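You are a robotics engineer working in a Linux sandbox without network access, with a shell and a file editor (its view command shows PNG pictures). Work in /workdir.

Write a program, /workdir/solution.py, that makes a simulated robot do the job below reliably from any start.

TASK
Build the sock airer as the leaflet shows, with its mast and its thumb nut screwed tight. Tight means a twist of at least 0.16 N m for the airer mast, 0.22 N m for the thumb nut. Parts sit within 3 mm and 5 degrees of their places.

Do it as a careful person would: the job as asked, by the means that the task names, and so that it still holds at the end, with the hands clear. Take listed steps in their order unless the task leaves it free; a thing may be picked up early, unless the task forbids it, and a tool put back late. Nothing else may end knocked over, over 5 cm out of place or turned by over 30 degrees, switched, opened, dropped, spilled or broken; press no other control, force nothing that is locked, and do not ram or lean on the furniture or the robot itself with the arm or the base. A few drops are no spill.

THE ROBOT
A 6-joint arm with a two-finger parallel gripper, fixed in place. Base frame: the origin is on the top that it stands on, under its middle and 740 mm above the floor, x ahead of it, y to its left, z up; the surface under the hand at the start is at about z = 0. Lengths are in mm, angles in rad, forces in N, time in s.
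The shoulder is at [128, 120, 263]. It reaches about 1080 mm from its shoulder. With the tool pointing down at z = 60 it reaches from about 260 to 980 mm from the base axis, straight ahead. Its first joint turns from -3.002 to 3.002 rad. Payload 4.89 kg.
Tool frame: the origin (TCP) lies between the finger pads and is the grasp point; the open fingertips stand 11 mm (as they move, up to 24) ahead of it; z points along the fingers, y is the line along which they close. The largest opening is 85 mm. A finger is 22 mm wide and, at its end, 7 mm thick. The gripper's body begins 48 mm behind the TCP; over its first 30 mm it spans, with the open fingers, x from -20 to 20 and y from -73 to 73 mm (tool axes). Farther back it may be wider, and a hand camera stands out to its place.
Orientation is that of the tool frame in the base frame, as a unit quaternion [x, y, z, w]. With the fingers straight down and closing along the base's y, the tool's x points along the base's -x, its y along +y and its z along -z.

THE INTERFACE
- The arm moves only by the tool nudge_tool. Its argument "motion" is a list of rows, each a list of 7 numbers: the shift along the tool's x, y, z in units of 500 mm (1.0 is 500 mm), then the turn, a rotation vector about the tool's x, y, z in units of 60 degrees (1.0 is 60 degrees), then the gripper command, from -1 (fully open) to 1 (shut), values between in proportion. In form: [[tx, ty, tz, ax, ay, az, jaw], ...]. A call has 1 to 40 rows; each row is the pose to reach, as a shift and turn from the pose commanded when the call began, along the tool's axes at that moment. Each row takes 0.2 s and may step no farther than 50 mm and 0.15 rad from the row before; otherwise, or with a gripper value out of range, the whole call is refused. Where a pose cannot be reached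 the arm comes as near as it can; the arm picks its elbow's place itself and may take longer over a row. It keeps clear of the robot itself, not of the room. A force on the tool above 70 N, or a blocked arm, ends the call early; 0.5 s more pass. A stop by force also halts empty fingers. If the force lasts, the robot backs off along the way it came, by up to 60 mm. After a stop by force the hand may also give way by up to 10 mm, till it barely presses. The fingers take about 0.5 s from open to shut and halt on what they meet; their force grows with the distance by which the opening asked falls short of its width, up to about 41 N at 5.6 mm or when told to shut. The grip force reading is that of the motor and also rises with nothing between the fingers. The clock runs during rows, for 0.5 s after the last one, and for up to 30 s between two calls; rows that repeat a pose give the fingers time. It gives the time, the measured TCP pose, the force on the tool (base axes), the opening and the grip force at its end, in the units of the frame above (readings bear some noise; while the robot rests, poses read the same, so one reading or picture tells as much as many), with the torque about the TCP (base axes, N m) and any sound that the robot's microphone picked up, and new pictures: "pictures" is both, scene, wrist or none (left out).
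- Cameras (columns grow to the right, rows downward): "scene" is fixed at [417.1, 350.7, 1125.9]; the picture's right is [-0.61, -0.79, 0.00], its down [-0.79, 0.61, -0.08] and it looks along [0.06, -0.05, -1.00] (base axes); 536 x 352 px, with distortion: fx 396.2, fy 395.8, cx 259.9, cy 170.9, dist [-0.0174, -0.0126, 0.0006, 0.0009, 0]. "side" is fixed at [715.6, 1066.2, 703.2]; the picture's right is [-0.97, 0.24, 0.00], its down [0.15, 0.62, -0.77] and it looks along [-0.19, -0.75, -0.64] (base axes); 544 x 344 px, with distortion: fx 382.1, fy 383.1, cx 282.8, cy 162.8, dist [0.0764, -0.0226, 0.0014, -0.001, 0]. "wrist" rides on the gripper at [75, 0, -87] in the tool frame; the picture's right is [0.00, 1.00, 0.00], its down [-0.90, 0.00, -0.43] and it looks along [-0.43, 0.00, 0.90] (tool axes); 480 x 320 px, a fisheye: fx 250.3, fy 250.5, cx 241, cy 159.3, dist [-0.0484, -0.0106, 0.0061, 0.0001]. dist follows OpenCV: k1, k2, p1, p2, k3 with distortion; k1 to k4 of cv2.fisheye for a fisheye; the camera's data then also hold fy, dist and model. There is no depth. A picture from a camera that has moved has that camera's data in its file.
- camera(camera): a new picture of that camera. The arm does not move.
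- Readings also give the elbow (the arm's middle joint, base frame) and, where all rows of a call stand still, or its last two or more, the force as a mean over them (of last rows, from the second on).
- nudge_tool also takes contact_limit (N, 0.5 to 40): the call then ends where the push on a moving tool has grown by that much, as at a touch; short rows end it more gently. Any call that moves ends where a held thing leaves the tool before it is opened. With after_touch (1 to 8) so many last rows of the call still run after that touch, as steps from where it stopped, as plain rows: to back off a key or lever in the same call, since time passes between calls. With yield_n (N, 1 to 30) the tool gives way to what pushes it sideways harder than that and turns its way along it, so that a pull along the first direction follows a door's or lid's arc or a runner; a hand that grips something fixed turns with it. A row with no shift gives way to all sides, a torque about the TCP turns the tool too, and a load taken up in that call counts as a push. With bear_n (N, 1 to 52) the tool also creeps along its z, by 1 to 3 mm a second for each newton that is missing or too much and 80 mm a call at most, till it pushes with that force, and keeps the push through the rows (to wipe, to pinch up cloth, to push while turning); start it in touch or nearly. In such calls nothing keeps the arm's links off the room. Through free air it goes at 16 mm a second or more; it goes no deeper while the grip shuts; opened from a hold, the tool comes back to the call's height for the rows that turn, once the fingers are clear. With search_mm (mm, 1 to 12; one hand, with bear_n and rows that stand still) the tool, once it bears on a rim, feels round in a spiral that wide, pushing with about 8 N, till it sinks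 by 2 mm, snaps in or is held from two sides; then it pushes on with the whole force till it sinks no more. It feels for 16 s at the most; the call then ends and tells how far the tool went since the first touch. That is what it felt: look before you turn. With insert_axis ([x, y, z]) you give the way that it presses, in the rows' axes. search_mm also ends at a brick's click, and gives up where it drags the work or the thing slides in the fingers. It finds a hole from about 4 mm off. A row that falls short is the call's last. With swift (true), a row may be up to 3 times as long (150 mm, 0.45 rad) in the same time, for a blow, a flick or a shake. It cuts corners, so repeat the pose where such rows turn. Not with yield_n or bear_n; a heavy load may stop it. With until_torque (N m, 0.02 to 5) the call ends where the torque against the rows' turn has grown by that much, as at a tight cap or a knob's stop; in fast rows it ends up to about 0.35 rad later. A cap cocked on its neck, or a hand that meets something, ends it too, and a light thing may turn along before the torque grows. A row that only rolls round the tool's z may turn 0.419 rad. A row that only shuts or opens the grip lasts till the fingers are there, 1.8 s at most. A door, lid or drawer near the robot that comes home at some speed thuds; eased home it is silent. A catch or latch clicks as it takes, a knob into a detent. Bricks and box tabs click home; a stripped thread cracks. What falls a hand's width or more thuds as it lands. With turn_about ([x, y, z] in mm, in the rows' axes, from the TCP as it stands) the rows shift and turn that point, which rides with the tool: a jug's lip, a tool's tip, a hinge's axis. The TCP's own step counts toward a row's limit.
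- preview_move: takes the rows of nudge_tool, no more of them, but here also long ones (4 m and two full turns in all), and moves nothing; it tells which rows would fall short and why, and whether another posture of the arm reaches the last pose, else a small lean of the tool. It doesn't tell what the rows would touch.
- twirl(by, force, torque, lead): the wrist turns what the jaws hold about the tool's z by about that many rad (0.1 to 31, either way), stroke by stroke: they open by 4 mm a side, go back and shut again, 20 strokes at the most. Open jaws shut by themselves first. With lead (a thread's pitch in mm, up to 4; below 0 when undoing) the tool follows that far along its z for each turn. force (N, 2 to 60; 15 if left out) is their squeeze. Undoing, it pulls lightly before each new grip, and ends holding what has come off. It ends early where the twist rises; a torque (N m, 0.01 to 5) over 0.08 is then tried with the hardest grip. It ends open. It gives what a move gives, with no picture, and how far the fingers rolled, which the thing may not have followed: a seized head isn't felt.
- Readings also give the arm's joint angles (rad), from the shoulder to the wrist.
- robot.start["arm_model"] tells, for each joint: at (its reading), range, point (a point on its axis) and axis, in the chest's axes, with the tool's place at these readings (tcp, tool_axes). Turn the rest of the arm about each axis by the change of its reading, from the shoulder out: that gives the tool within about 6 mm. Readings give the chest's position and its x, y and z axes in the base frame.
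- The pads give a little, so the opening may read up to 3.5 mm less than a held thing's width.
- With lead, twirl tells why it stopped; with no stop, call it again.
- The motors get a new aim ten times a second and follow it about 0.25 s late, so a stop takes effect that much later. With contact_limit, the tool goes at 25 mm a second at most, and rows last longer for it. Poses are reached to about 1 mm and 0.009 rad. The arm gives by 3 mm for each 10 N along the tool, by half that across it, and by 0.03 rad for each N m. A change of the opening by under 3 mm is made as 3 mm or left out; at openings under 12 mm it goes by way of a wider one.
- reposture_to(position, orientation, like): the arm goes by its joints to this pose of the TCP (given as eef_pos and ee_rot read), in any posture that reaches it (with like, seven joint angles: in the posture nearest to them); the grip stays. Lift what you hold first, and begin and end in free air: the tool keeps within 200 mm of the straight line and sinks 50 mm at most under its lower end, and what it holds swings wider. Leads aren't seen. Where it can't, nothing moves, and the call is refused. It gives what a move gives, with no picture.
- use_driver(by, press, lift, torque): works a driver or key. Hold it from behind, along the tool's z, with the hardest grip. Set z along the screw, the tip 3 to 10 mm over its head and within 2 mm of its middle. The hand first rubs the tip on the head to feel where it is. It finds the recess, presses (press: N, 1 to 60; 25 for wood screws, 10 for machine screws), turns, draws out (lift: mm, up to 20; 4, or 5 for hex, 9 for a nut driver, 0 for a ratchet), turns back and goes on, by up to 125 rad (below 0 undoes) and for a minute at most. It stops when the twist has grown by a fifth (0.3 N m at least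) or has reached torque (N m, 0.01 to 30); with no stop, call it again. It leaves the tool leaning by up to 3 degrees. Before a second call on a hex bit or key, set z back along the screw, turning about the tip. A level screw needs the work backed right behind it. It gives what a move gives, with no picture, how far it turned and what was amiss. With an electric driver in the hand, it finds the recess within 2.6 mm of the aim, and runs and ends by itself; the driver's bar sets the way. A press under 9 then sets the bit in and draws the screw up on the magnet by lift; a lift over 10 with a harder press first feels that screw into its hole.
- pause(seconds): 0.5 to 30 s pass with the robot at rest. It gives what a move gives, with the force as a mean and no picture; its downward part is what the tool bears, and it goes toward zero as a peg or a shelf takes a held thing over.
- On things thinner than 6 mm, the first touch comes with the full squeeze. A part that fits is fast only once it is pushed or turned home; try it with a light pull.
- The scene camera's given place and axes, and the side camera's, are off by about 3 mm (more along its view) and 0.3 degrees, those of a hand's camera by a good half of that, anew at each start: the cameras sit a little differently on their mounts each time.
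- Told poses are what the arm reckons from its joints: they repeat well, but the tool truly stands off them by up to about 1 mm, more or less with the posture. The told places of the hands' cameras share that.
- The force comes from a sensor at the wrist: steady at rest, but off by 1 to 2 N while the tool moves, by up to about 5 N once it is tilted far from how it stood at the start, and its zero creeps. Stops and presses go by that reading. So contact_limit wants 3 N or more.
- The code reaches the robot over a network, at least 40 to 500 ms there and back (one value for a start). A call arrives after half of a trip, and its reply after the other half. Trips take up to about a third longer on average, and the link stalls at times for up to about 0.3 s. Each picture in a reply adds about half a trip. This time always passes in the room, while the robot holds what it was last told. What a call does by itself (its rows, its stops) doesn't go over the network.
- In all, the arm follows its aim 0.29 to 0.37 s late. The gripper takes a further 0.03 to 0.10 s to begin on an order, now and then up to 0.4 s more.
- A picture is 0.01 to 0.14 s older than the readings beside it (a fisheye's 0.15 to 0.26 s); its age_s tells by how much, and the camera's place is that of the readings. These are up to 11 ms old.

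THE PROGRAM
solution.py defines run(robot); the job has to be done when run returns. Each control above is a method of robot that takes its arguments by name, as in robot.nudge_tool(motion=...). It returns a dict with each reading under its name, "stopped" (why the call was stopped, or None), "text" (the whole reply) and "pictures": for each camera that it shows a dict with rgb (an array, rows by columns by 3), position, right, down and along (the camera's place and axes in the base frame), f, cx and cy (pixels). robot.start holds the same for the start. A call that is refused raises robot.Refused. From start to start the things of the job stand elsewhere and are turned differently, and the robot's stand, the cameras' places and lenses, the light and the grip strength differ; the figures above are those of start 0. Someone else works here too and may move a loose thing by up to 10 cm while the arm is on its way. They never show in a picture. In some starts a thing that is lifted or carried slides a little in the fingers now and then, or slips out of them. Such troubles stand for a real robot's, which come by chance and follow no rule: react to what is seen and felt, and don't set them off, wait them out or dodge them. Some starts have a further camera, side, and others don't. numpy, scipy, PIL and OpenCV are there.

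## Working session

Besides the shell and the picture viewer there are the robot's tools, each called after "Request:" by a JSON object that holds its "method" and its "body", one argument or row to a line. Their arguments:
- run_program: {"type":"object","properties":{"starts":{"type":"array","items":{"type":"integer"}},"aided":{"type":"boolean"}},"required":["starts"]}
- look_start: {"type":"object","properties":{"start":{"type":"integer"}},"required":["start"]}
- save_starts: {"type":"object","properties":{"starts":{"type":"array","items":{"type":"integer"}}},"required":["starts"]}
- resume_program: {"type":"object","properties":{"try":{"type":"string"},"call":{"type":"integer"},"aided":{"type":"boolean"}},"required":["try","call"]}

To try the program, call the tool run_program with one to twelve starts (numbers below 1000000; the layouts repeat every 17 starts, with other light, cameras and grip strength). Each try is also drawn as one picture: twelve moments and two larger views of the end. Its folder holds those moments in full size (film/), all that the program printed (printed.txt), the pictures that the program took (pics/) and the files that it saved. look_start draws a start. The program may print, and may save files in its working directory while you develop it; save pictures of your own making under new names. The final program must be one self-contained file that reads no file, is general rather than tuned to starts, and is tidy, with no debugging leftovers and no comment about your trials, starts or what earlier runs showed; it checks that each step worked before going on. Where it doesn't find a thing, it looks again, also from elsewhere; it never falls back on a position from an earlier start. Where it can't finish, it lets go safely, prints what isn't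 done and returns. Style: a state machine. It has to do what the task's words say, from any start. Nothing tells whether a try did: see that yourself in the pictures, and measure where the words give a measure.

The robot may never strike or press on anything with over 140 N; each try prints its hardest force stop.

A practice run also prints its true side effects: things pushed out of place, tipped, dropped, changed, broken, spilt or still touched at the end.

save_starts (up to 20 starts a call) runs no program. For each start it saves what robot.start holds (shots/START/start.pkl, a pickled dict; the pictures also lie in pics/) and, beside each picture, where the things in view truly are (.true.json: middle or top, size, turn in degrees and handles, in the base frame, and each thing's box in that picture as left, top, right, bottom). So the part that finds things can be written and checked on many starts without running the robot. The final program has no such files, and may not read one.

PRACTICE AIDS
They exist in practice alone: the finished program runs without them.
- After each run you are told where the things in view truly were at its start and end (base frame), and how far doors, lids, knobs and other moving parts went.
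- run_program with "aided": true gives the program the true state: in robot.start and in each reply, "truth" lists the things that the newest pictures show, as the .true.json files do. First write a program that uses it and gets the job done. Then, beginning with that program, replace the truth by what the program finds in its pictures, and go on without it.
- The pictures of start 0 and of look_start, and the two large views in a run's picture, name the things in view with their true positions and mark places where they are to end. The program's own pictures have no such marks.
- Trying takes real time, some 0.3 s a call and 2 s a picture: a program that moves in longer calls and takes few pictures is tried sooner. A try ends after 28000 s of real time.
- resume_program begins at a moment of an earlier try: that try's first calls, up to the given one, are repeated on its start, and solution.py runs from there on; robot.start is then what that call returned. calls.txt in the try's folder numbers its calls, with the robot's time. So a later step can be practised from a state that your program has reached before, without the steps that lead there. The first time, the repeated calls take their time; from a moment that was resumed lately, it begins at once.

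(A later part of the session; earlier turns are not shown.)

```bash
cd /workdir && cat src/parts.py
```

```text
# ---------------------------------------------------------------- the kit

@dataclass
class Solid:
    """A box in a frame, widened by a radius round its z, and the room that the robot likes to leave it."""
    low: tuple
    high: tuple
    radius: float = 0.0
    comfort: float = 10.0
    pose: Pose = Pose()

    def placed(self, pose):
        return replace(self, pose=pose @ self.pose)


def drum(radius, low, high, x=0.0, y=0.0):
    return Solid((x, y, low), (x, y, high), radius)


def rectangle(x0, x1, width, angle=0.0):
    corners = ((x0, -width / 2), (x1, -width / 2), (x1, width / 2), (x0, width / 2))
    return [(turn(angle * UP) @ (x, y, 0))[:2] for x, y in corners]


class Kind:
    """A part of the kit. Its origin is the middle of the face that it is fitted by, its z the way up then."""

    def __init__(self, name, shape, width=0.0, tips=(), solids=None):
        self.name, self.shape, self.colour = name, shape, shape.colours[0]
        self.width, self.tips = width, tips
        self.solids = solids or [drum(*size) for size in shape.drums]
        self.points = thinned(shape.edges[:, 0], 7)
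        self.middle = self.points.mean(0)
        self.radius = np.hypot(*shape.edges[:, 0, :2].T).max()
        self.height = shape.edges[:, 0, 2].max()
        self.top = max(solid.high[2] for solid in self.solids)


POCKETS, POCKET_RADIUS, TANG, CLIP_DROP = 6, 19.0, 18.0, 9.0


def pocket_angle(index):
    return 2 * math.pi * index / POCKETS


@lru_cache
def crown_shape(open_pockets=tuple(range(POCKETS))):
    shape = Shape().cylinder(58, 0, 24, "red", CREASE).cylinder(10.8, 0, 24, "red", HOLE)
    for index in open_pockets:
        shape.prism(rectangle(POCKET_RADIUS - 6.5, POCKET_RADIUS + 6.5, 9, pocket_angle(index)), 0, 24, "red", HOLE)
    return shape


def arm_shape(tang=((-6, 0), (6, 0), (6, TANG)), end=111.5):
    """An arm, or what shows of it, from the outline of its tang and the end of its bar, which runs along x."""
    outline = [*tang, (end, TANG), (end, 31.5), (-6, 31.5)]
    return Shape(1.5).prism(outline, -4, 4, "blue", pitch=1.0, frame=Pose(R=turn(math.pi / 2 * EX)))


FOOT = Kind("foot", Shape().cylinder(151, 0, 11.5, "grey", CREASE), solids=[drum(76, 0, 14), drum(16, 0, 50)])
DISH = Kind("dish", Shape().cylinder(132.5, 0, 12, "white").cylinder(122.3, 0, 12, "white", HOLE)
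            .cylinder(33.4, 0, 21.5, "white", HOLE), 41, (6, 9), [drum(66, 0, 12), drum(21, 0, 22)])
MAST = Kind("mast", Shape().cylinder(40, 0, 6, "black").cylinder(27.5, 6, 40, "black").cylinder(18, 40, 130, "metal")
            .cylinder(26, 130, 135, "metal").cylinder(10, 135, 179, "metal").cylinder(8, 179, 193, "metal"), 18)
CROWN = Kind("crown", crown_shape(), 58, (4, 10, 13))
ARM = Kind("arm", arm_shape(), 8, solids=[Solid((-6, -4, -9), (112, 4, 32))])
BAR, TANG_END = arm_shape([(-7.5, TANG - 1.5), (20, TANG)]), arm_shape(end=25)
DISC = Kind("disc", Shape().cylinder(54.7, 0, 8, "yellow", CREASE).cylinder(11.2, 0, 8, "yellow", HOLE), 54, (2, 3.5))
NUT = Kind("nut", Shape().cylinder(34, 0, 20.6, "black"), 34, (4, 7, 10), [drum(17, 0, 25)])
ARM.points = np.vstack([ARM.points, [(x, 0, -CLIP_DROP) for x in (40, 70, 100)]])

TIPPING = (CROWN, NUT)
SEAT = {DISH: 14.0, MAST: 36.0, CROWN: 171.0, ARM: 177.0, DISC: 209.5, NUT: 217.5}
STUD_TOP, MAST_TOP, PITCH = 50.0, 230.0, 1.5
RACK_SEAT, BOARD_TOP = 22.5, 8.0
LEAFLET_FACE = Pose((0, 0, 0), turn(math.radians(70) * EX))
LEAFLET = Shape().prism([(-210, 0), (210, 0), (210, 282), (-210, 282)], -1, 0, "white", pitch=8, frame=LEAFLET_FACE)


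# ---------------------------------------------------------------- finding things in a picture

class Ground:
    """A picture redrawn on a level plane, in squares along the axes of a frame on that plane."""

    def __init__(self, view, height, R=np.eye(3)):
        camera = view.camera
        reach = min(900.0, 1.7 * camera.p[2])
        middle = camera.p + camera.R[:, 2] * min(camera.p[2], reach / 2)
        self.view, self.step = view, reach / 260
        self.frame = Pose((middle[0], middle[1], height), R)
        x, y = np.meshgrid(*[np.arange(-260, 261) * self.step] * 2)
        self.points = self.frame(np.stack([x, y, 0 * x], -1))
        self.uv = view.project(self.points)
        self.seen = view.sample(view.usable, self.uv)

    def colour(self, name):
        return self.view.sample(self.view.colours[name], self.uv) * self.seen

    def share(self, name, size, inside):
        """How much of a colour lies in a patch round each square; hidden squares count half."""
        count = math.ceil(size / self.step)
        patch = inside(*np.meshgrid(*[np.arange(-count, count + 1) * self.step] * 2)).astype(np.float32)
        return cv2.filter2D(self.colour(name), -1, patch) / cv2.filter2D(0.5 + 0.5 * self.seen, -1, patch)

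    def ring(self, name, inner, outer):
        return self.share(name, outer, lambda x, y: (np.hypot(x, y) >= inner) & (np.hypot(x, y) <= outer))

    def peaks(self, score, least, apart):
        tops = (score == ndimage.maximum_filter(score, int(apart / self.step) | 1)) & (score > least)
        return sorted(zip(score[tops], self.points[tops]), key=lambda peak: -peak[0])[:8]


def upside_down(kind):
    """A round part's pose on its head, in a frame on the table under its middle."""
    return Pose(kind.top * UP, turn(math.pi * EX))


def on_its_rim(kind):
    """A round part's pose with its top along x, in a frame on the table under its middle."""
    return Pose((-kind.height / 2, 0, kind.radius), turn(math.pi / 2 * EY))


def spot_round(view, kind):
    """Places where a round part may lie, as scores and poses."""
    ground, r = Ground(view, kind.height / 2), kind.radius
    hollow = 0.4 * r if kind in (DISH, FOOT, DISC) else 0
    body, beyond = ground.ring(kind.colour, hollow, 0.8 * r), ground.ring(kind.colour, r + 6, r + 16)
    score = body * (1 - beyond) * ramp(ground.ring("ground", r + 6, r + 16), 0.1, 0.8)
    rims = [Pose(R=turn(yaw * UP)) @ on_its_rim(kind) for yaw in YAWS[:12:2] if kind in TIPPING]
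    return [(score - 0.02 * (posture in rims), Pose(p).at_height(0) @ posture)
            for score, p in ground.peaks(score, 0.25, r) for posture in [Pose(), *rims]]


def lying_mast(socket, way, dip=0.053):
    """The mast's pose when it lies on its flange and its collar."""
    return Pose(socket, axes(unit(way * (1, 1, 0)) - dip * UP, UP)).at_height(20)


def spot_mast(view):
    """Places where the mast may lie: a black socket with a bright tube running from it."""
    ground, spots = Ground(view, 17), []
    ways = np.array([heading(angle) for angle in np.radians(np.arange(0, 360, 2))])
    sideways = np.cross(UP, ways)[:, None]
    for black, p in ground.peaks(ground.ring("black", 0, 13) * (1 - ground.ring("black", 30, 40)), 0.4, 30):
        tube = p + ways[:, None] * np.arange(28, 150, 4)[:, None]
        flanks = np.concatenate([tube + 24 * sideways, tube - 24 * sideways], 1)
        score = black * view.share("metal", tube) * (1 - view.share("metal", flanks))
        way = ways[np.argmax(ndimage.gaussian_filter1d(score, 1, mode="wrap"))]
        spots.append((score.max(), lying_mast(p - 20 * way, way)))
    return [spot for spot in spots if spot[0] > 0.25]


def spot_bars(view, height):
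    """Places where a blue bar may lie at a height, as scores and poses with x along the bar."""
    ground, spots = Ground(view, height), []
    labels, count = ndimage.label(ground.colour("blue") > 0.4)
    for index in np.flatnonzero(np.bincount(labels.ravel())[1:] * ground.step ** 2 > 350) + 1:
        points = ground.points[labels == index]
        way = np.linalg.svd(points - points.mean(0), full_matrices=False)[2][0]
        along, length = points @ way, np.ptp(points @ way)
        middle = points.mean(0) + way * ((along.max() + along.min()) / 2 - along.mean())
        if 70 < length < 150 and len(points) * ground.step ** 2 < 24 * length:
            spots.append((1 - abs(length - 118) / 60, Pose(middle, axes(UP, way))))
    return spots


def spot_racked(view, _kind):
    """Places where an arm may stand in a rack. Which end bears the tang is left open."""
    return [(score, bar @ Pose((-53, 0, -27))) for score, bar in spot_bars(view, RACK_SEAT + 27) if score > 0.5]


def end_for_end(pose):
    """An arm's pose with its tang at the bar's other end."""
    return pose @ Pose((106, 0, 0), turn(math.pi * UP))


def on_its_side(side):
    """An arm's pose when it lies on one side, in a frame on the table under its bar's middle."""
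    return Pose(4 * UP, turn(side * math.pi / 2 * EX)) @ Pose((-53, 0, -24))


def spot_arm(view):
    """Places where an arm may stand, in a rack or on its clips, or lie on either side."""
    standing = [(score, bar @ Pose((-53, 0, -27))) for score, bar in spot_bars(view, CLIP_DROP + 27)]
    lying = [(score, bar.at_height(0) @ on_its_side(side)) for score, bar in spot_bars(view, 6) for side in (-1, 1)]
    return [(score, either) for score, pose in lying + standing + spot_racked(view, ARM)
            for either in (pose, end_for_end(pose))]


def spot_board(view, R):
    """Places where the flat wooden board may lie, square to the given axes."""
    ground = Ground(view, 8, R)
    body = ground.share("wood", 100, lambda x, y: (abs(x) < 98) & (abs(y) < 33))
    border = ground.share("table", 115, lambda x, y: (abs(y) < 50) & ((abs(x) > 103) | (abs(y) > 38)))
    return [(score, Pose(p, R).at_height(0)) for score, p in ground.peaks(body * border, 0.3, 100)]


def spot_leaflet(view, R):
    """Places where the leaflet's front edge may stand, square to the given axes."""
    ground = Ground(view, 0, R)
    body = ground.share("white", 210, lambda x, y: (abs(x) < 205) & (y > 4) & (y < 20))
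    front = ground.share("table", 210, lambda x, y: (abs(x) < 205) & (y < -4) & (y > -20))
    ends = ground.share("white", 250, lambda x, y: (abs(x) > 215) & (y > -5) & (y < 15))
    return [(score, Pose(p, R)) for score, p in ground.peaks(body * front * (1 - ends), 0.25, 150)]


def spot(view, kind):
    spots = spot_mast(view) if kind is MAST else spot_arm(view) if kind is ARM else spot_round(view, kind)
    return sorted(spots, key=lambda found: -found[0])


def fit_lying_mast(view, guess):
    """Measures the mast where it lies: on the table, or with its collar or its flange up on the board."""
    rough = fit_shape(view, MAST.shape, guess, (2.5, 20, 20, 0.15, 0.06, 0), about=guess @ Pose(80 * UP)).pose
    rests = [lying_mast(rough.p, rough.R[:, 2], dip).shifted(level * UP)
             for level, dip in ((0, 0.05), (0, 0), (BOARD_TOP, 0.105))]
    fits = [fit_shape(view, MAST.shape, rest, (0.1, 8, 12, 0.05, 0.008, 0), NEAR, rest) for rest in rests]
    return max(fits, key=lambda fit: fit.count * (0.92 if fit.pose.p[2] > 24 else 1))


def fit_loose_arm(view, guess):
    """Measures an arm in its rack, on its clips or on its side."""
    if guess.R[2, 2] < 0.9:
        return fit_shape(view, ARM.shape, guess, (10, 10, 0.5, 0.01, 0.01, 0.1))
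    shape = BAR if guess.p[2] > CLIP_DROP + 5 else ARM.shape
    return fit_shape(view, shape, guess, (8, 8, 0, 0, 0, 0.05), about=guess @ Pose(ARM.middle))


def fit_standing(view, kind, guess):
    """Measures a round part that stands on the table or the board, or leans on the board's edge."""
    shape = crown_shape(()) if kind is CROWN else kind.shape
    fit = fit_shape(view, shape, guess, (20, 20, 5, 0.06, 0.06, 0), about=guess @ Pose(kind.middle))
    for level in (0, BOARD_TOP):
        if abs(fit.pose.p[2] - level) < 4 and fit.pose.R[2, 2] > math.cos(0.08):
            flat = Pose(fit.pose.p, axes(UP, fit.pose.R[:, 0])).at_height(level)
            fit = fit_shape(view, shape, flat, (3, 3, 0.5, 0, 0, 0), NEAR)
            break
    if kind is CROWN:
        turned = [fit.pose @ Pose(R=turn(yaw * UP)) for yaw in np.radians(np.arange(-24, 30, 12))]
        return best_fit([fit_shape(view, kind.shape, pose, (1, 1, 0, 0, 0, 0.2), FINE, pose) for pose in turned])
    return fit


def shows_holes(view, pose, holes, face):
    """Whether a ring of points on a part is much darker than another; each is a radius, a height and a turn."""
    rings = [[radius * heading(pocket_angle(i + phase)) + height * UP for i in range(POCKETS)]
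             for radius, height, phase in (holes, face)]
    dark, light = (np.median(view.sample(view.rgb, view.project(pose(ring))).sum(1)) for ring in rings)
    return dark < 0.38 * light


def fit_round(view, kind, guess):
    """Measures a round part. The crown's pockets and the nut's hole tell which way up these stand."""
    if abs(guess.R[2, 2]) < 0.7:
        shape = crown_shape(()) if kind is CROWN else kind.shape
        return fit_shape(view, shape, guess, (15, 15, 1, 0, 0, 0.25), about=Pose(guess(kind.middle)))
    standing = guess if guess.R[2, 2] > 0 else guess @ upside_down(kind).inv()
    fit, pockets = fit_standing(view, kind, standing), [(POCKET_RADIUS, CROWN.height, phase) for phase in (0, 0.5)]
    if kind not in TIPPING or kind is CROWN and shows_holes(view, fit.pose, *pockets):
        return fit
    on_head = Pose(fit.pose.p).at_height(standing.p[2]) @ upside_down(kind)
    turned = fit_shape(view, kind.shape, on_head, (6, 6, 0.2, 0, 0, 0), NEAR)
    return turned if kind is CROWN or shows_holes(view, turned.pose, (2, 0, 0), (10, 0, 0)) else fit


def fit_loose(view, kind, guess):
    """Measures a part that lies about, near a guessed pose."""
    if kind is MAST:
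        return fit_lying_mast(view, guess)
    return fit_loose_arm(view, guess) if kind is ARM else fit_round(view, kind, guess)


def fit_held(view, kind, guess):
    """Measures a part in the fingers, where it may have slid, or swung round the line that they close along."""
    if kind is ARM:
        return fit_held_arm(view, guess)
    up = guess.R[:, 2] if kind is not MAST else np.cross(guess.R[:, 2], view.tool.R[:, 1])
    about = Pose(view.tool((0, 0, 15)), axes(up, np.cross(view.tool.R[:, 1], up)))
    yaw = 0.05 if kind is CROWN else 0.004
    firm = fit_shape(view, kind.shape, guess, (1, 0.5, 0.3, 0.004, 0.004, yaw), FINE, about)
    slid = best_fit([fit_shape(view, kind.shape, guess.shifted(-drop * UP), (3, 0.5, 3, 0.004, 0.04, yaw), NEAR, about)
                     for drop in ((0,) if firm.good(0.8) else (0, 8, 16))])
    distance, angle = slid.pose.gap(guess)
    return slid if slid.count > firm.count * (0.9 if distance > 3 or angle > 0.06 else 1.1) else firm


def fit_held_arm(view, guess):
    """Measures an arm in the fingers. It shows as a blue strip, whose ends tell how it has swung."""
    def swung(shift, angle):
        return guess @ Pose(shift * EX, turn(angle * EY))

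    ends = np.array([(-5.6, 0, 0.4), (111.1, 0, 31.1)])
    tip, far = view.project(guess(ends))
    line = tip + np.arange(-0.1, 1.3, 0.002)[:, None] * (far - tip)
    tint, black = (view.sample(view.colours[name], line) for name in ("bluish", "black"))
    deep, pale = (line[ndimage.binary_opening(mask, np.ones(9)), 1] for mask in (tint > 0.5, tint * (1 - black) > 0.1))
    if not len(deep) or not len(pale):
        return Fit(guess, 0.0, 0)
    shift, angle = least_squares(lambda x: view.project(swung(*x)(ends))[:, 1] - (deep[0], pale[-1]), (0, 0),
                                 x_scale=(1, 0.02)).x
    pose = swung(shift, angle if angle > 0.06 and pale[-1] < view.last_row else 0)
    return fit_shape(view, TANG_END, pose, (1.5, 1, 0, 0, 0, 0), FINE, pose)


def fit_seated(view, kind, guess, play=3.0):
    """Measures a part on the airer, where it may stand off its axis by some play."""
    shape, about = (BAR, guess @ Pose(TANG * UP)) if kind is ARM else (kind.shape, guess)
    tilt = {ARM: 0.06, CROWN: 0.03}.get(kind, 0.005 * play)
    return fit_shape(view, shape, guess, (play, play, 4, tilt, tilt, 0.1 * (kind in (CROWN, ARM))), NEAR, about)
```

```bash
cd /workdir && cat src/plan.py src/hand.py
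```

```text
# ---------------------------------------------------------------- the room, and ways through it

SKY, HOVER, LIFT = 320.0, 80.0, 22.0
LINK_RADIUS, HOUSING, BLOCKED = 62.0, 28.0, 50.0
SLANTS = [UP] + [UP + slope * heading(yaw) for slope in (0.25, 0.6) for yaw in YAWS[::3]]

TABLE = Solid((-2000, -2000, -50), (2000, 2000, 0), comfort=2)
STAND = [Solid((-120, -210, 0), (150, 120, 108), 8), drum(25, 0, 900, -85, -170)]
BERTH = [Solid((-14, -21, -25), (12, 21, 17.5), comfort=2), Solid((80, -21, -25), (88, 21, 17.5), comfort=2),
         Solid((-17, -36, -25), (101, 36, -14.5), comfort=4)]
BOARD = [Solid((-100, -35, 0), (100, 35, BOARD_TOP), comfort=2), drum(5, 0, 30, -67), drum(5, 0, 30, 67)]
BACKDROP = [Solid((-2000, 335, 0), (2000, 400, 2000), comfort=20), Solid((385, 175, 0), (2000, 400, 195), comfort=20),
            Solid((-2000, 165, 0), (-385, 400, 195), comfort=20)]


def leaflet_solid(half_width):
    return Solid((-half_width, 0, -100), (half_width, 282, 0), comfort=20, pose=LEAFLET_FACE)


def columns(solids):
    return [np.array(column) for column in zip(*[(s.pose.p, s.pose.R, s.low, s.high, s.radius) for s in solids])]


def distances(solid_columns, points):
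    """How far each point is from each solid; negative inside."""
    p, R, low, high, radius = solid_columns
    local = (points - p[:, None]) @ R
    x, y, z = np.moveaxis(np.maximum(low[:, None] - local, local - high[:, None]), -1, 0)
    flat = np.hypot(np.maximum(x, 0), np.maximum(y, 0)) + np.minimum(np.maximum(x, y), 0) - radius[:, None]
    return np.hypot(np.maximum(flat, 0), np.maximum(z, 0)) + np.minimum(np.maximum(flat, z), 0)


@dataclass(eq=False)
class Part:
    """One part of the kit: where it was last seen, and whether it is built in."""
    kind: Kind
    pose: Pose = None
    fitted: bool = False
    pocket: int = None
    troubles: int = 0

    @property
    def middle(self):
        return self.pose(self.kind.middle)

    @property
    def upright(self):
        return self.pose.R[2, 2] > 0.7

    @property
    def solids(self):
        return [solid.placed(self.pose) for solid in self.kind.solids]

    def covers(self, point):
        """Whether a point lies over or under this part."""
        return distances(columns(self.solids), np.array([(point[0], point[1], self.middle[2])])).min() < 12


@dataclass
class Grasp:
    """The tool's pose in a part's frame, the width held, the opening to come in with, and how little it is liked."""
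    pose: Pose
    width: float
    opening: float
    cost: float


class Space:
    """The solids that the robot has to keep clear of, with its fingers at an opening and a load in them."""

    def __init__(self, kinematics, solids, opening, load=np.zeros((0, 3))):
        self.kinematics, self.solids = kinematics, columns(solids)
        self.comfort = np.array([solid.comfort for solid in solids])
        self.balls = np.vstack([hand_balls(round(opening)), np.column_stack([load, np.zeros(len(load))])])

    def cost(self, tool, caution=1.0):
        """Zero for an easy pose well clear of things, BLOCKED or more at a touch, infinite out of reach."""
        q = self.kinematics.solve(tool)
        if q is None or q[0] < -1.86 or q[2] > 2.74:
            return math.inf
        strain = ramp(-q[2], -0.5, -0.25) + ramp(q[2], 2.55, 2.74) + ramp(abs(q[5]), 2.7, 3.0)
        joints = np.array([*self.kinematics.chain(q)[1][1:], tool.p])
        housings = [joint + HOUSING * unit(joint - after) for joint, after in zip(joints[1:], joints[2:])]
        links = np.vstack([*np.linspace(joints[:3], joints[1:4], 5)[1:], housings])
        near = distances(self.solids, tool([(0, 0, -80)]))[:, 0] < 270
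        gaps = distances(self.solids, links).min(1) - LINK_RADIUS
        hand = distances([column[near] for column in self.solids], tool(self.balls[:, :3])) - self.balls[:, 3]
        gaps[near] = np.minimum(gaps[near], hand.min(1))
        return float(strain + np.clip(caution * self.comfort / np.maximum(gaps, 1e-3) - 1, 0, BLOCKED).sum())

    def line_cost(self, start, end, caution=1.0):
        """The worst cost on a straight line, its start left out."""
        count = math.ceil(start.gap(end)[0] / 30 + 1e-6)
        return max(self.cost(start.toward(end, (i + 1) / count), caution) for i in range(count))

    def way_up(self, pose, height):
        """The clearest straight way from a pose up to a height: its cost and its end."""
        if pose.p[2] >= height:
            return 0.0, pose
        best = math.inf, pose
        for rank, way in enumerate(SLANTS):
            if best[0] <= 0.1 * rank:
                break
            end = pose.shifted(way * (height - pose.p[2]))
            best = min(best, (0.1 * rank + self.line_cost(pose, end, 2), end), key=lambda option: option[0])
        return best

    def swing(self, start, end):
        """Poses from one to another as the joints would take them, on an even slope."""
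        first, last = self.kinematics.solve(start), self.kinematics.solve(end)
        if first is None or last is None:
            return [start.toward(end, t) for t in np.linspace(0, 1, 9)[1:]]
        count = math.ceil(max(start.gap(end)[0] / 45, np.abs(last - first).max() / 0.3, 1))
        return [self.kinematics.chain(first + t * (last - first))[0].at_height(start.toward(end, t).p[2])
                for t in np.arange(1, count) / count] + [end]

    def route(self, start, goal):
        """The clearest of the ways that rise, swing across and come down; None if all are blocked."""
        best = math.inf, None
        for rank, height in enumerate((0, 170, 250, SKY)):
            if best[0] <= 0.2 * rank:
                break
            (up, first), (down, last) = self.way_up(start, height), self.way_up(goal, height)
            across = self.swing(first, last)
            over = max(self.cost(pose, 3) for pose in across)
            if max(down, over) < BLOCKED:
                best = min(best, (0.2 * rank + up + over + down, [first, *across, goal]), key=lambda option: option[0])
        return best[1]


def backed(tool, distance):
    return tool.shifted(-distance * tool.R[:, 2])


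def leant_grasp(yaw, lean, width, tip, top):
    """A grasp across an upright axis, with the fingers' lowest corner at the height tip."""
    R = pointing_down(yaw, lean)
    end = tip + FINGER_HALF_WIDTH * abs(math.sin(lean))
    rise = min(top - end, 20) / 2
    return Pose((end + rise) * UP - (finger_reach(width) - rise / math.cos(lean)) * R[:, 2], R)


def mast_grasps():
    """Grasps across the tube of the lying mast, leant toward its top so that it can be stood up."""
    for along, lean, roll, depth, flip, gap in itertools.product(
            (75, 62, 90, 105), (20, 10, 30, 40, 0, -10, -20), (0, -15, 15, -30, 30), (11, 14, 17), (0, 1), (18, 10)):
        R = turn(math.radians(roll) * UP) @ axes(-EX - math.tan(math.radians(lean)) * UP, (2 * flip - 1) * UP)
        cost = abs(along - 75) / 30 + abs(lean - 20) / 25 + abs(roll) / 15 + (depth - 11) / 15 + 2 * flip
        yield Grasp(Pose(along * UP - depth * R[:, 2], R), MAST.width, MAST.width + gap, cost + 0.8 * (gap < 18))


def arm_grasps():
    """Grasps across the bar of a standing arm, and across the tang of one that lies on its side."""
    for lean, tip in itertools.product((0, 8, -8, 16, -16, 24), (10, 19.5)):
        pose = leant_grasp(math.pi, math.radians(lean), ARM.width, tip, ARM.height).shifted(25 * EX)
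        yield Grasp(pose, ARM.width, 26, abs(lean) / 3 + 1.5 * (tip > 10))
    for side, lean, flip in itertools.product((-1, 1), np.radians((45, 40, 20, 0)), (-1, 1)):
        z = -side * math.cos(lean) * EY - math.sin(lean) * UP
        across = math.cos(lean) * UP - side * math.sin(lean) * EY
        end = np.array((0, -3 * side, TANG - 1 - 7 * math.tan(lean))) - FINGER_HALF_WIDTH * across
        yield Grasp(Pose(end - finger_reach(12) * z, axes(z, -flip * across)), 12, 26, 2 + (flip < 0))


def round_grasps(kind):
    """Grasps across an upright part, from all sides."""
    leans = (0, 8, -8, 15, -15) if kind is DISC else (0, 10, -10, 20, -20, 30, -30, 40, -40)
    for (rank, tip), lean, yaw, gap in itertools.product(enumerate(kind.tips), leans, YAWS, (20, 10)):
        pose = leant_grasp(yaw, math.radians(lean), kind.width, tip, kind.height)
        yield Grasp(pose, kind.width, kind.width + gap, abs(lean) / 15 + 0.4 * rank + 0.6 * (gap < 20))
    for lean, side, yaw in itertools.product((45, 90, 135, 180) if kind in TIPPING else (), (-1, 1), YAWS):
        R = pointing_down(yaw, side * math.radians(lean))
        past = 3 if lean % 90 else 8
        yield Grasp(Pose(kind.height / 2 * UP - (finger_reach(kind.width) - past) * R[:, 2], R),
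                    kind.width, kind.width + 16, 3)


@lru_cache
def grasps(kind):
    """The ways to take a part, the best liked first."""
    found = mast_grasps() if kind is MAST else arm_grasps() if kind is ARM else round_grasps(kind)
    return sorted(found, key=lambda grasp: grasp.cost)


class Room:
    """What is known of the table: the kit's parts, and the things that stand round them."""

    def __init__(self, kinematics):
        self.kinematics = kinematics
        self.parts = [Part(kind) for kind in (FOOT, DISH, MAST, CROWN, *[ARM] * POCKETS, DISC, NUT)]
        self.foot, self.crown = self.of_kind(FOOT)[0], self.of_kind(CROWN)[0]
        self.foot.fitted = True
        self.forget()

    def forget(self):
        self.frame, self.backdrop, self.fixtures, self.board = None, [], [], []
        for part in self.parts:
            part.pose = None

    def furnish(self, views):
        """Lays out the table from the racked arms, whose tangs point to its front, and from some views of it."""
        arms = self.of_kind(ARM)
        middle = np.mean([arm.middle for arm in arms], 0) * (1, 1, 0)
        for arm in arms:
            arm.pose = arm.pose if arm.pose.R[:, 0] @ (middle - self.kinematics.origin) > 0 else end_for_end(arm.pose)
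        self.frame = Pose(middle, axes(UP, -sum(arm.pose.R[:, 1] for arm in arms)))
        self.backdrop = [solid.placed(self.frame) for solid in BACKDROP]
        self.fixtures = [solid.placed(arm.pose) for arm in arms for solid in BERTH]
        boards = [(score, pose) for view in views for score, pose in spot_board(view, self.frame.R)
                  if self.frame.inv()(pose.p)[1] < -90]
        if boards:
            self.board = [solid.placed(max(boards, key=lambda spot: spot[0])[1]) for solid in BOARD]
            self.fixtures += self.board
        leaflets = [(score, pose, view) for view in views for score, pose in spot_leaflet(view, self.frame.R)
                    if score > 0.75 and np.linalg.norm(self.frame.inv()(pose.p) - 100 * EY) < 150]
        if leaflets:
            _, pose, view = max(leaflets, key=lambda spot: spot[0])
            pose = fit_shape(view, LEAFLET, pose, (20, 10, 0, 0, 0, 0.08), NEAR).pose
            self.backdrop.append(leaflet_solid(215).placed(pose))
        else:
            self.backdrop.append(leaflet_solid(280).placed(self.frame @ Pose(80 * EY)))

    def rested(self, part):
        """The pose of a part that was spotted on the table, raised onto the board if it lies there."""
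        on_board = self.board and distances(columns(self.board), part.middle[None] * (1, 1, 0) + UP).min() < 0
        return part.pose.shifted(BOARD_TOP * UP) if on_board else part.pose

    def is_open_table(self, point):
        """Whether a point lies over the table, and not in what stands on it for good."""
        x, y, _ = self.frame.inv()(point) if self.frame else np.zeros(3)
        return abs(x) < 620 and y > -430 and distances(columns(STAND + self.backdrop), point[None]).min() > 0

    def of_kind(self, kind):
        return [part for part in self.parts if part.kind is kind]

    def others(self, part):
        return [other for other in self.parts if other is not part and other.pose is not None]

    def build_in(self, part, pose):
        part.pose, part.fitted = pose, True
        if part.kind is ARM:
            part.pocket = min(range(POCKETS), key=lambda index: self.pocket(index).gap(pose)[0])

    def move_airer(self, place):
        shift = (place - self.foot.pose.p) * (1, 1, 0)
        for part in self.parts:
            if part.fitted:
                part.pose = part.pose.shifted(shift)

    def move_crown(self, pose):
        self.crown.pose = pose
        for arm in self.of_kind(ARM):
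            if arm.fitted:
                arm.pose = self.pocket(arm.pocket)

    def pocket(self, index):
        """An arm's pose in one of the crown's pockets."""
        return self.crown.pose @ Pose(R=turn(pocket_angle(index) * UP)) @ Pose((POCKET_RADIUS, 0, CROWN.height - TANG))

    def open_pockets(self):
        return sorted(set(range(POCKETS)) - {arm.pocket for arm in self.of_kind(ARM) if arm.fitted})

    def pocket_seats(self):
        """The open pockets with their costs: one that balances the crown comes first, then one near the wrist's stop."""
        free, blind = self.open_pockets(), self.kinematics.swivel(self.crown.pose.p) + math.pi
        return [(2 * ((index + POCKETS // 2) % POCKETS in free)
                 + abs(wrap(bearing(self.pocket(index).R[:, 0]) - blind)) / 2, self.pocket(index)) for index in free]

    def resting_places(self, part):
        """Poses for a part on the clearest stretch of the table that is within easy reach, each with a cost."""
        x, y = np.meshgrid(np.arange(-260, 261, 20), np.arange(-340, -99, 20))
        places = self.frame(np.column_stack([x.ravel(), y.ravel(), np.full(x.size, 10)]))
        solids = STAND + self.backdrop + self.fixtures + [drum(150, 0, 300).placed(self.foot.pose)]
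        clear = distances(columns(solids + [s for other in self.others(part) for s in other.solids]), places).min(0)
        reach = np.linalg.norm((places - self.kinematics.origin)[:, :2], axis=1)
        place = places[np.argmax(np.minimum(clear, 150) - np.maximum(abs(reach - 540) - 130, 0))] * (1, 1, 0)
        across = [heading(bearing(place - self.kinematics.origin) + side * math.pi / 2) for side in (-1, 1)]
        if part.kind is MAST:
            return [(0, lying_mast(place - 80 * way, way)) for way in across]
        postures, rims = [(0, Pose())], []
        if part.kind is ARM:
            postures = [(0, Pose((-53, 0, CLIP_DROP))), (8, on_its_side(-1)), (8, on_its_side(1))]
        if part.kind in TIPPING and not part.upright:
            postures.append((16, upside_down(part.kind)))
            rims = [(8, Pose(place, axes(UP, way)) @ on_its_rim(part.kind) @ Pose(R=turn(roll * UP)))
                    for way in across for roll in YAWS]
        return rims + [(cost, Pose(place, turn(yaw * UP)) @ posture) for cost, posture in postures for yaw in YAWS]

    def cost_under_arms(self, part):
        """What it would cost to take a part once all arms are in."""
        wheel = [solid.placed(self.pocket(index)) for index in range(POCKETS) for solid in ARM.solids]
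        room = copy.copy(self)
        room.fixtures = self.fixtures + wheel
        return room.best_grasp(part, self.resting_places(part), Pose(R=pointing_down(0)))[0]

    def space(self, opening, spare=None, load=None):
        """The space for the hand, but for the spare part; load is that part's pose in the hand, if it is held."""
        solids = [TABLE, *STAND, *self.backdrop, *self.fixtures] + [solid for part in self.others(spare) for solid in part.solids]
        return Space(self.kinematics, solids, opening, *([load(spare.kind.points)] if load else []))

    def best_seat(self, part, grasp, seats):
        """The cost and the pose of the seat, out of several, that a grasp reaches best."""
        space, best = self.space(grasp.opening, part), (math.inf, None)
        for cost, seat in sorted(seats, key=lambda option: option[0]):
            tool = seat @ grasp.pose
            cost += abs(tool.R[2, 1])
            for pose, caution in ((tool, 0.2), (backed(tool, 40), 1), (tool.shifted(HOVER * UP), 2)):
                cost += space.cost(pose, caution) if cost < best[0] else 0
            best = min(best, (cost, seat), key=lambda option: option[0])
        return best

    def best_grasp(self, part, seats, near, shunned=()):
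        """The grasp that takes a part most easily and can bring it to one of its seats, with its cost.

        Of equal grasps it takes the one nearest to the axes `near`, and it avoids those like the shunned ones.
        """
        shut, spaces, best = self.space(part.kind.width, part), {}, (BLOCKED, None)
        for grasp in grasps(part.kind):
            if grasp.cost >= best[0]:
                break
            tool = part.pose @ grasp.pose
            if tool.R[2, 2] > -0.6:
                continue
            if grasp.opening not in spaces:
                spaces[grasp.opening] = self.space(grasp.opening, part)
            space = spaces[grasp.opening]
            costs = [lambda: 0.1 * tool.gap(near)[1] + 3 * sum(grasp.pose.gap(old.pose)[1] < 0.3 for old in shunned),
                     lambda: 3 * max(-tool.R[2, 0] - 0.4, 0) + space.cost(tool) + shut.cost(tool),
                     lambda: shut.cost(tool.shifted(LIFT * UP)) + space.line_cost(tool, backed(tool, HOVER)),
                     lambda: space.way_up(backed(tool, HOVER), 280)[0],
                     lambda: self.best_seat(part, grasp, seats)[0]]
            total = grasp.cost
            for cost in costs:
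                total += cost() if total < best[0] else 0
            best = min(best, (total, grasp), key=lambda option: option[0])
        return best


# ---------------------------------------------------------------- the robot

ROW_SHIFT, ROW_TURN, CALL_ROWS, CALL_TURN = 45.0, 0.13, 40, 2.5


class Trouble(Exception):
    """A step did not go as it should."""


class OutOfReach(Trouble):
    """The arm would not go where it was sent."""


class Slipped(Trouble):
    """The load has left the fingers."""


class Hand:
    """The arm with its fingers, and the cameras."""

    def __init__(self, robot):
        self.robot, self.kinematics = robot, Kinematics(robot.start)
        self.opening, self.least_width = FULL_OPENING, 0.0
        self.read(robot.start)
        self.told_mount = self.mount = self.pose.inv() @ told_camera(robot.start["pictures"]["wrist"])
        self.random = np.random.default_rng(0)

    @property
    def holding(self):
        return self.least_width > 0

    def read(self, reply):
        self.pose = Pose(reply["eef_pos"], Rotation.from_quat(reply["ee_rot"]).as_matrix())
        self.joints = np.array(reply["joint angles"])[ARM_JOINTS]
        self.width, self.stopped = reply["gripper_width"], reply["stopped"] or ""
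        if self.width < self.least_width:
            self.least_width = 0.0
            raise Slipped("it slipped out of the fingers")
        return reply

    def nudge(self, poses, **options):
        jaw = 1 - 2 * self.opening / FULL_OPENING
        steps = [self.pose.inv() @ pose for pose in poses]
        rows = [[*step.p / 500, *rotvec(step.R) / (math.pi / 3), jaw] for step in steps]
        self.read(self.robot.nudge_tool(motion=np.array(rows).tolist(), **options))

    def run_through(self, path, shift, **options):
        """Goes through poses in rows of a given length. Tells whether it was stopped on the way."""
        poses = [self.pose]
        for goal in path:
            last = poses[-1]
            distance, angle = last.gap(goal)
            count = max(1, math.ceil(distance / shift), math.ceil(angle / ROW_TURN))
            poses += [last.toward(goal, (i + 1) / count) for i in range(count)]
        poses = poses[1:] + [poses[-1]]
        while poses:
            batch = list(itertools.takewhile(lambda pose: self.pose.gap(pose)[1] < CALL_TURN, poses[:CALL_ROWS]))
            for rows in (batch, [batch[-1]] * 2):
                self.nudge(rows, **options)
                if self.stopped:
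                    return True
                distance, angle = self.pose.gap(batch[-1])
                if distance < 3 and angle < 0.018:
                    break
            else:
                raise OutOfReach("the arm fell short")
            poses = poses[len(batch):]
        return False

    def move(self, *path):
        if self.run_through(path, ROW_SHIFT):
            raise Trouble(self.stopped)

    def touch(self, goal, force=5.0):
        """Creeps toward a pose. Tells whether it met something."""
        return self.run_through([goal], 6, contact_limit=force)

    def settle(self, goal, point, tolerance):
        """Brings a point that rides with the tool over its goal; small tilts free joints that stick."""
        for attempt in range(10):
            miss = self.pose(point) - goal(point)
            if math.hypot(*miss[:2]) < tolerance and abs(miss[2]) < 1 and self.pose.gap(goal)[1] < 0.015:
                return
            tilt = self.random.uniform(-0.005, 0.005, 3) * (attempt > 0)
            self.move(goal @ Pose(point, turn(tilt)) @ Pose(-point))

    def search(self, down, force, width):
        """Feels round for the hole, then pushes home. Tells whether it found the hole."""
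        self.nudge([self.pose] * 3, bear_n=force, search_mm=width, insert_axis=(self.pose.R.T @ down).tolist())
        return "held from two sides" in self.stopped

    def shut_on(self, width):
        """Grips with full force. Tells whether the fingers hold something of that width."""
        self.opening = 0.0
        self.nudge([self.pose] * 2)
        if width - 4 < self.width < width + 2:
            self.least_width = self.width - 3
        return self.holding

    def open_to(self, opening):
        self.opening, self.least_width = opening, 0.0
        self.nudge([self.pose] * 2)

    def twirl(self, angle, torque):
        """Screws on what stands between the fingers. Gives how far they rolled, and whether it became tight."""
        reply = self.read(self.robot.twirl(by=angle, force=15, torque=torque, lead=math.copysign(PITCH, angle)))
        self.opening = self.width
        return float(reply["fingers rolled"]), "rose to the torque" in self.stopped

    def wrist_view(self):
        picture = self.robot.camera(camera="wrist")["pictures"]["wrist"]
        tool = Pose(self.pose.p, told_camera(picture).R @ self.told_mount.R.T)
        view = View(picture, tool @ self.mount, tool)
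        view.hide_hand(self.width)
        return view

    def scene_view(self):
        view = View(self.robot.camera(camera="scene")["pictures"]["scene"])
        cube = np.array(list(itertools.product((-1, 1), repeat=3)))
        joints = [self.kinematics.origin * (1, 1, 0), *self.kinematics.chain(self.joints)[1], self.pose.p]
        for first, second in zip(joints, joints[1:]):
            view.hide(np.vstack([first + LINK_RADIUS * cube, second + LINK_RADIUS * cube]))
        view.hide(self.pose(hand_balls(FULL_OPENING)[:, :3]), 8)
        return view
```

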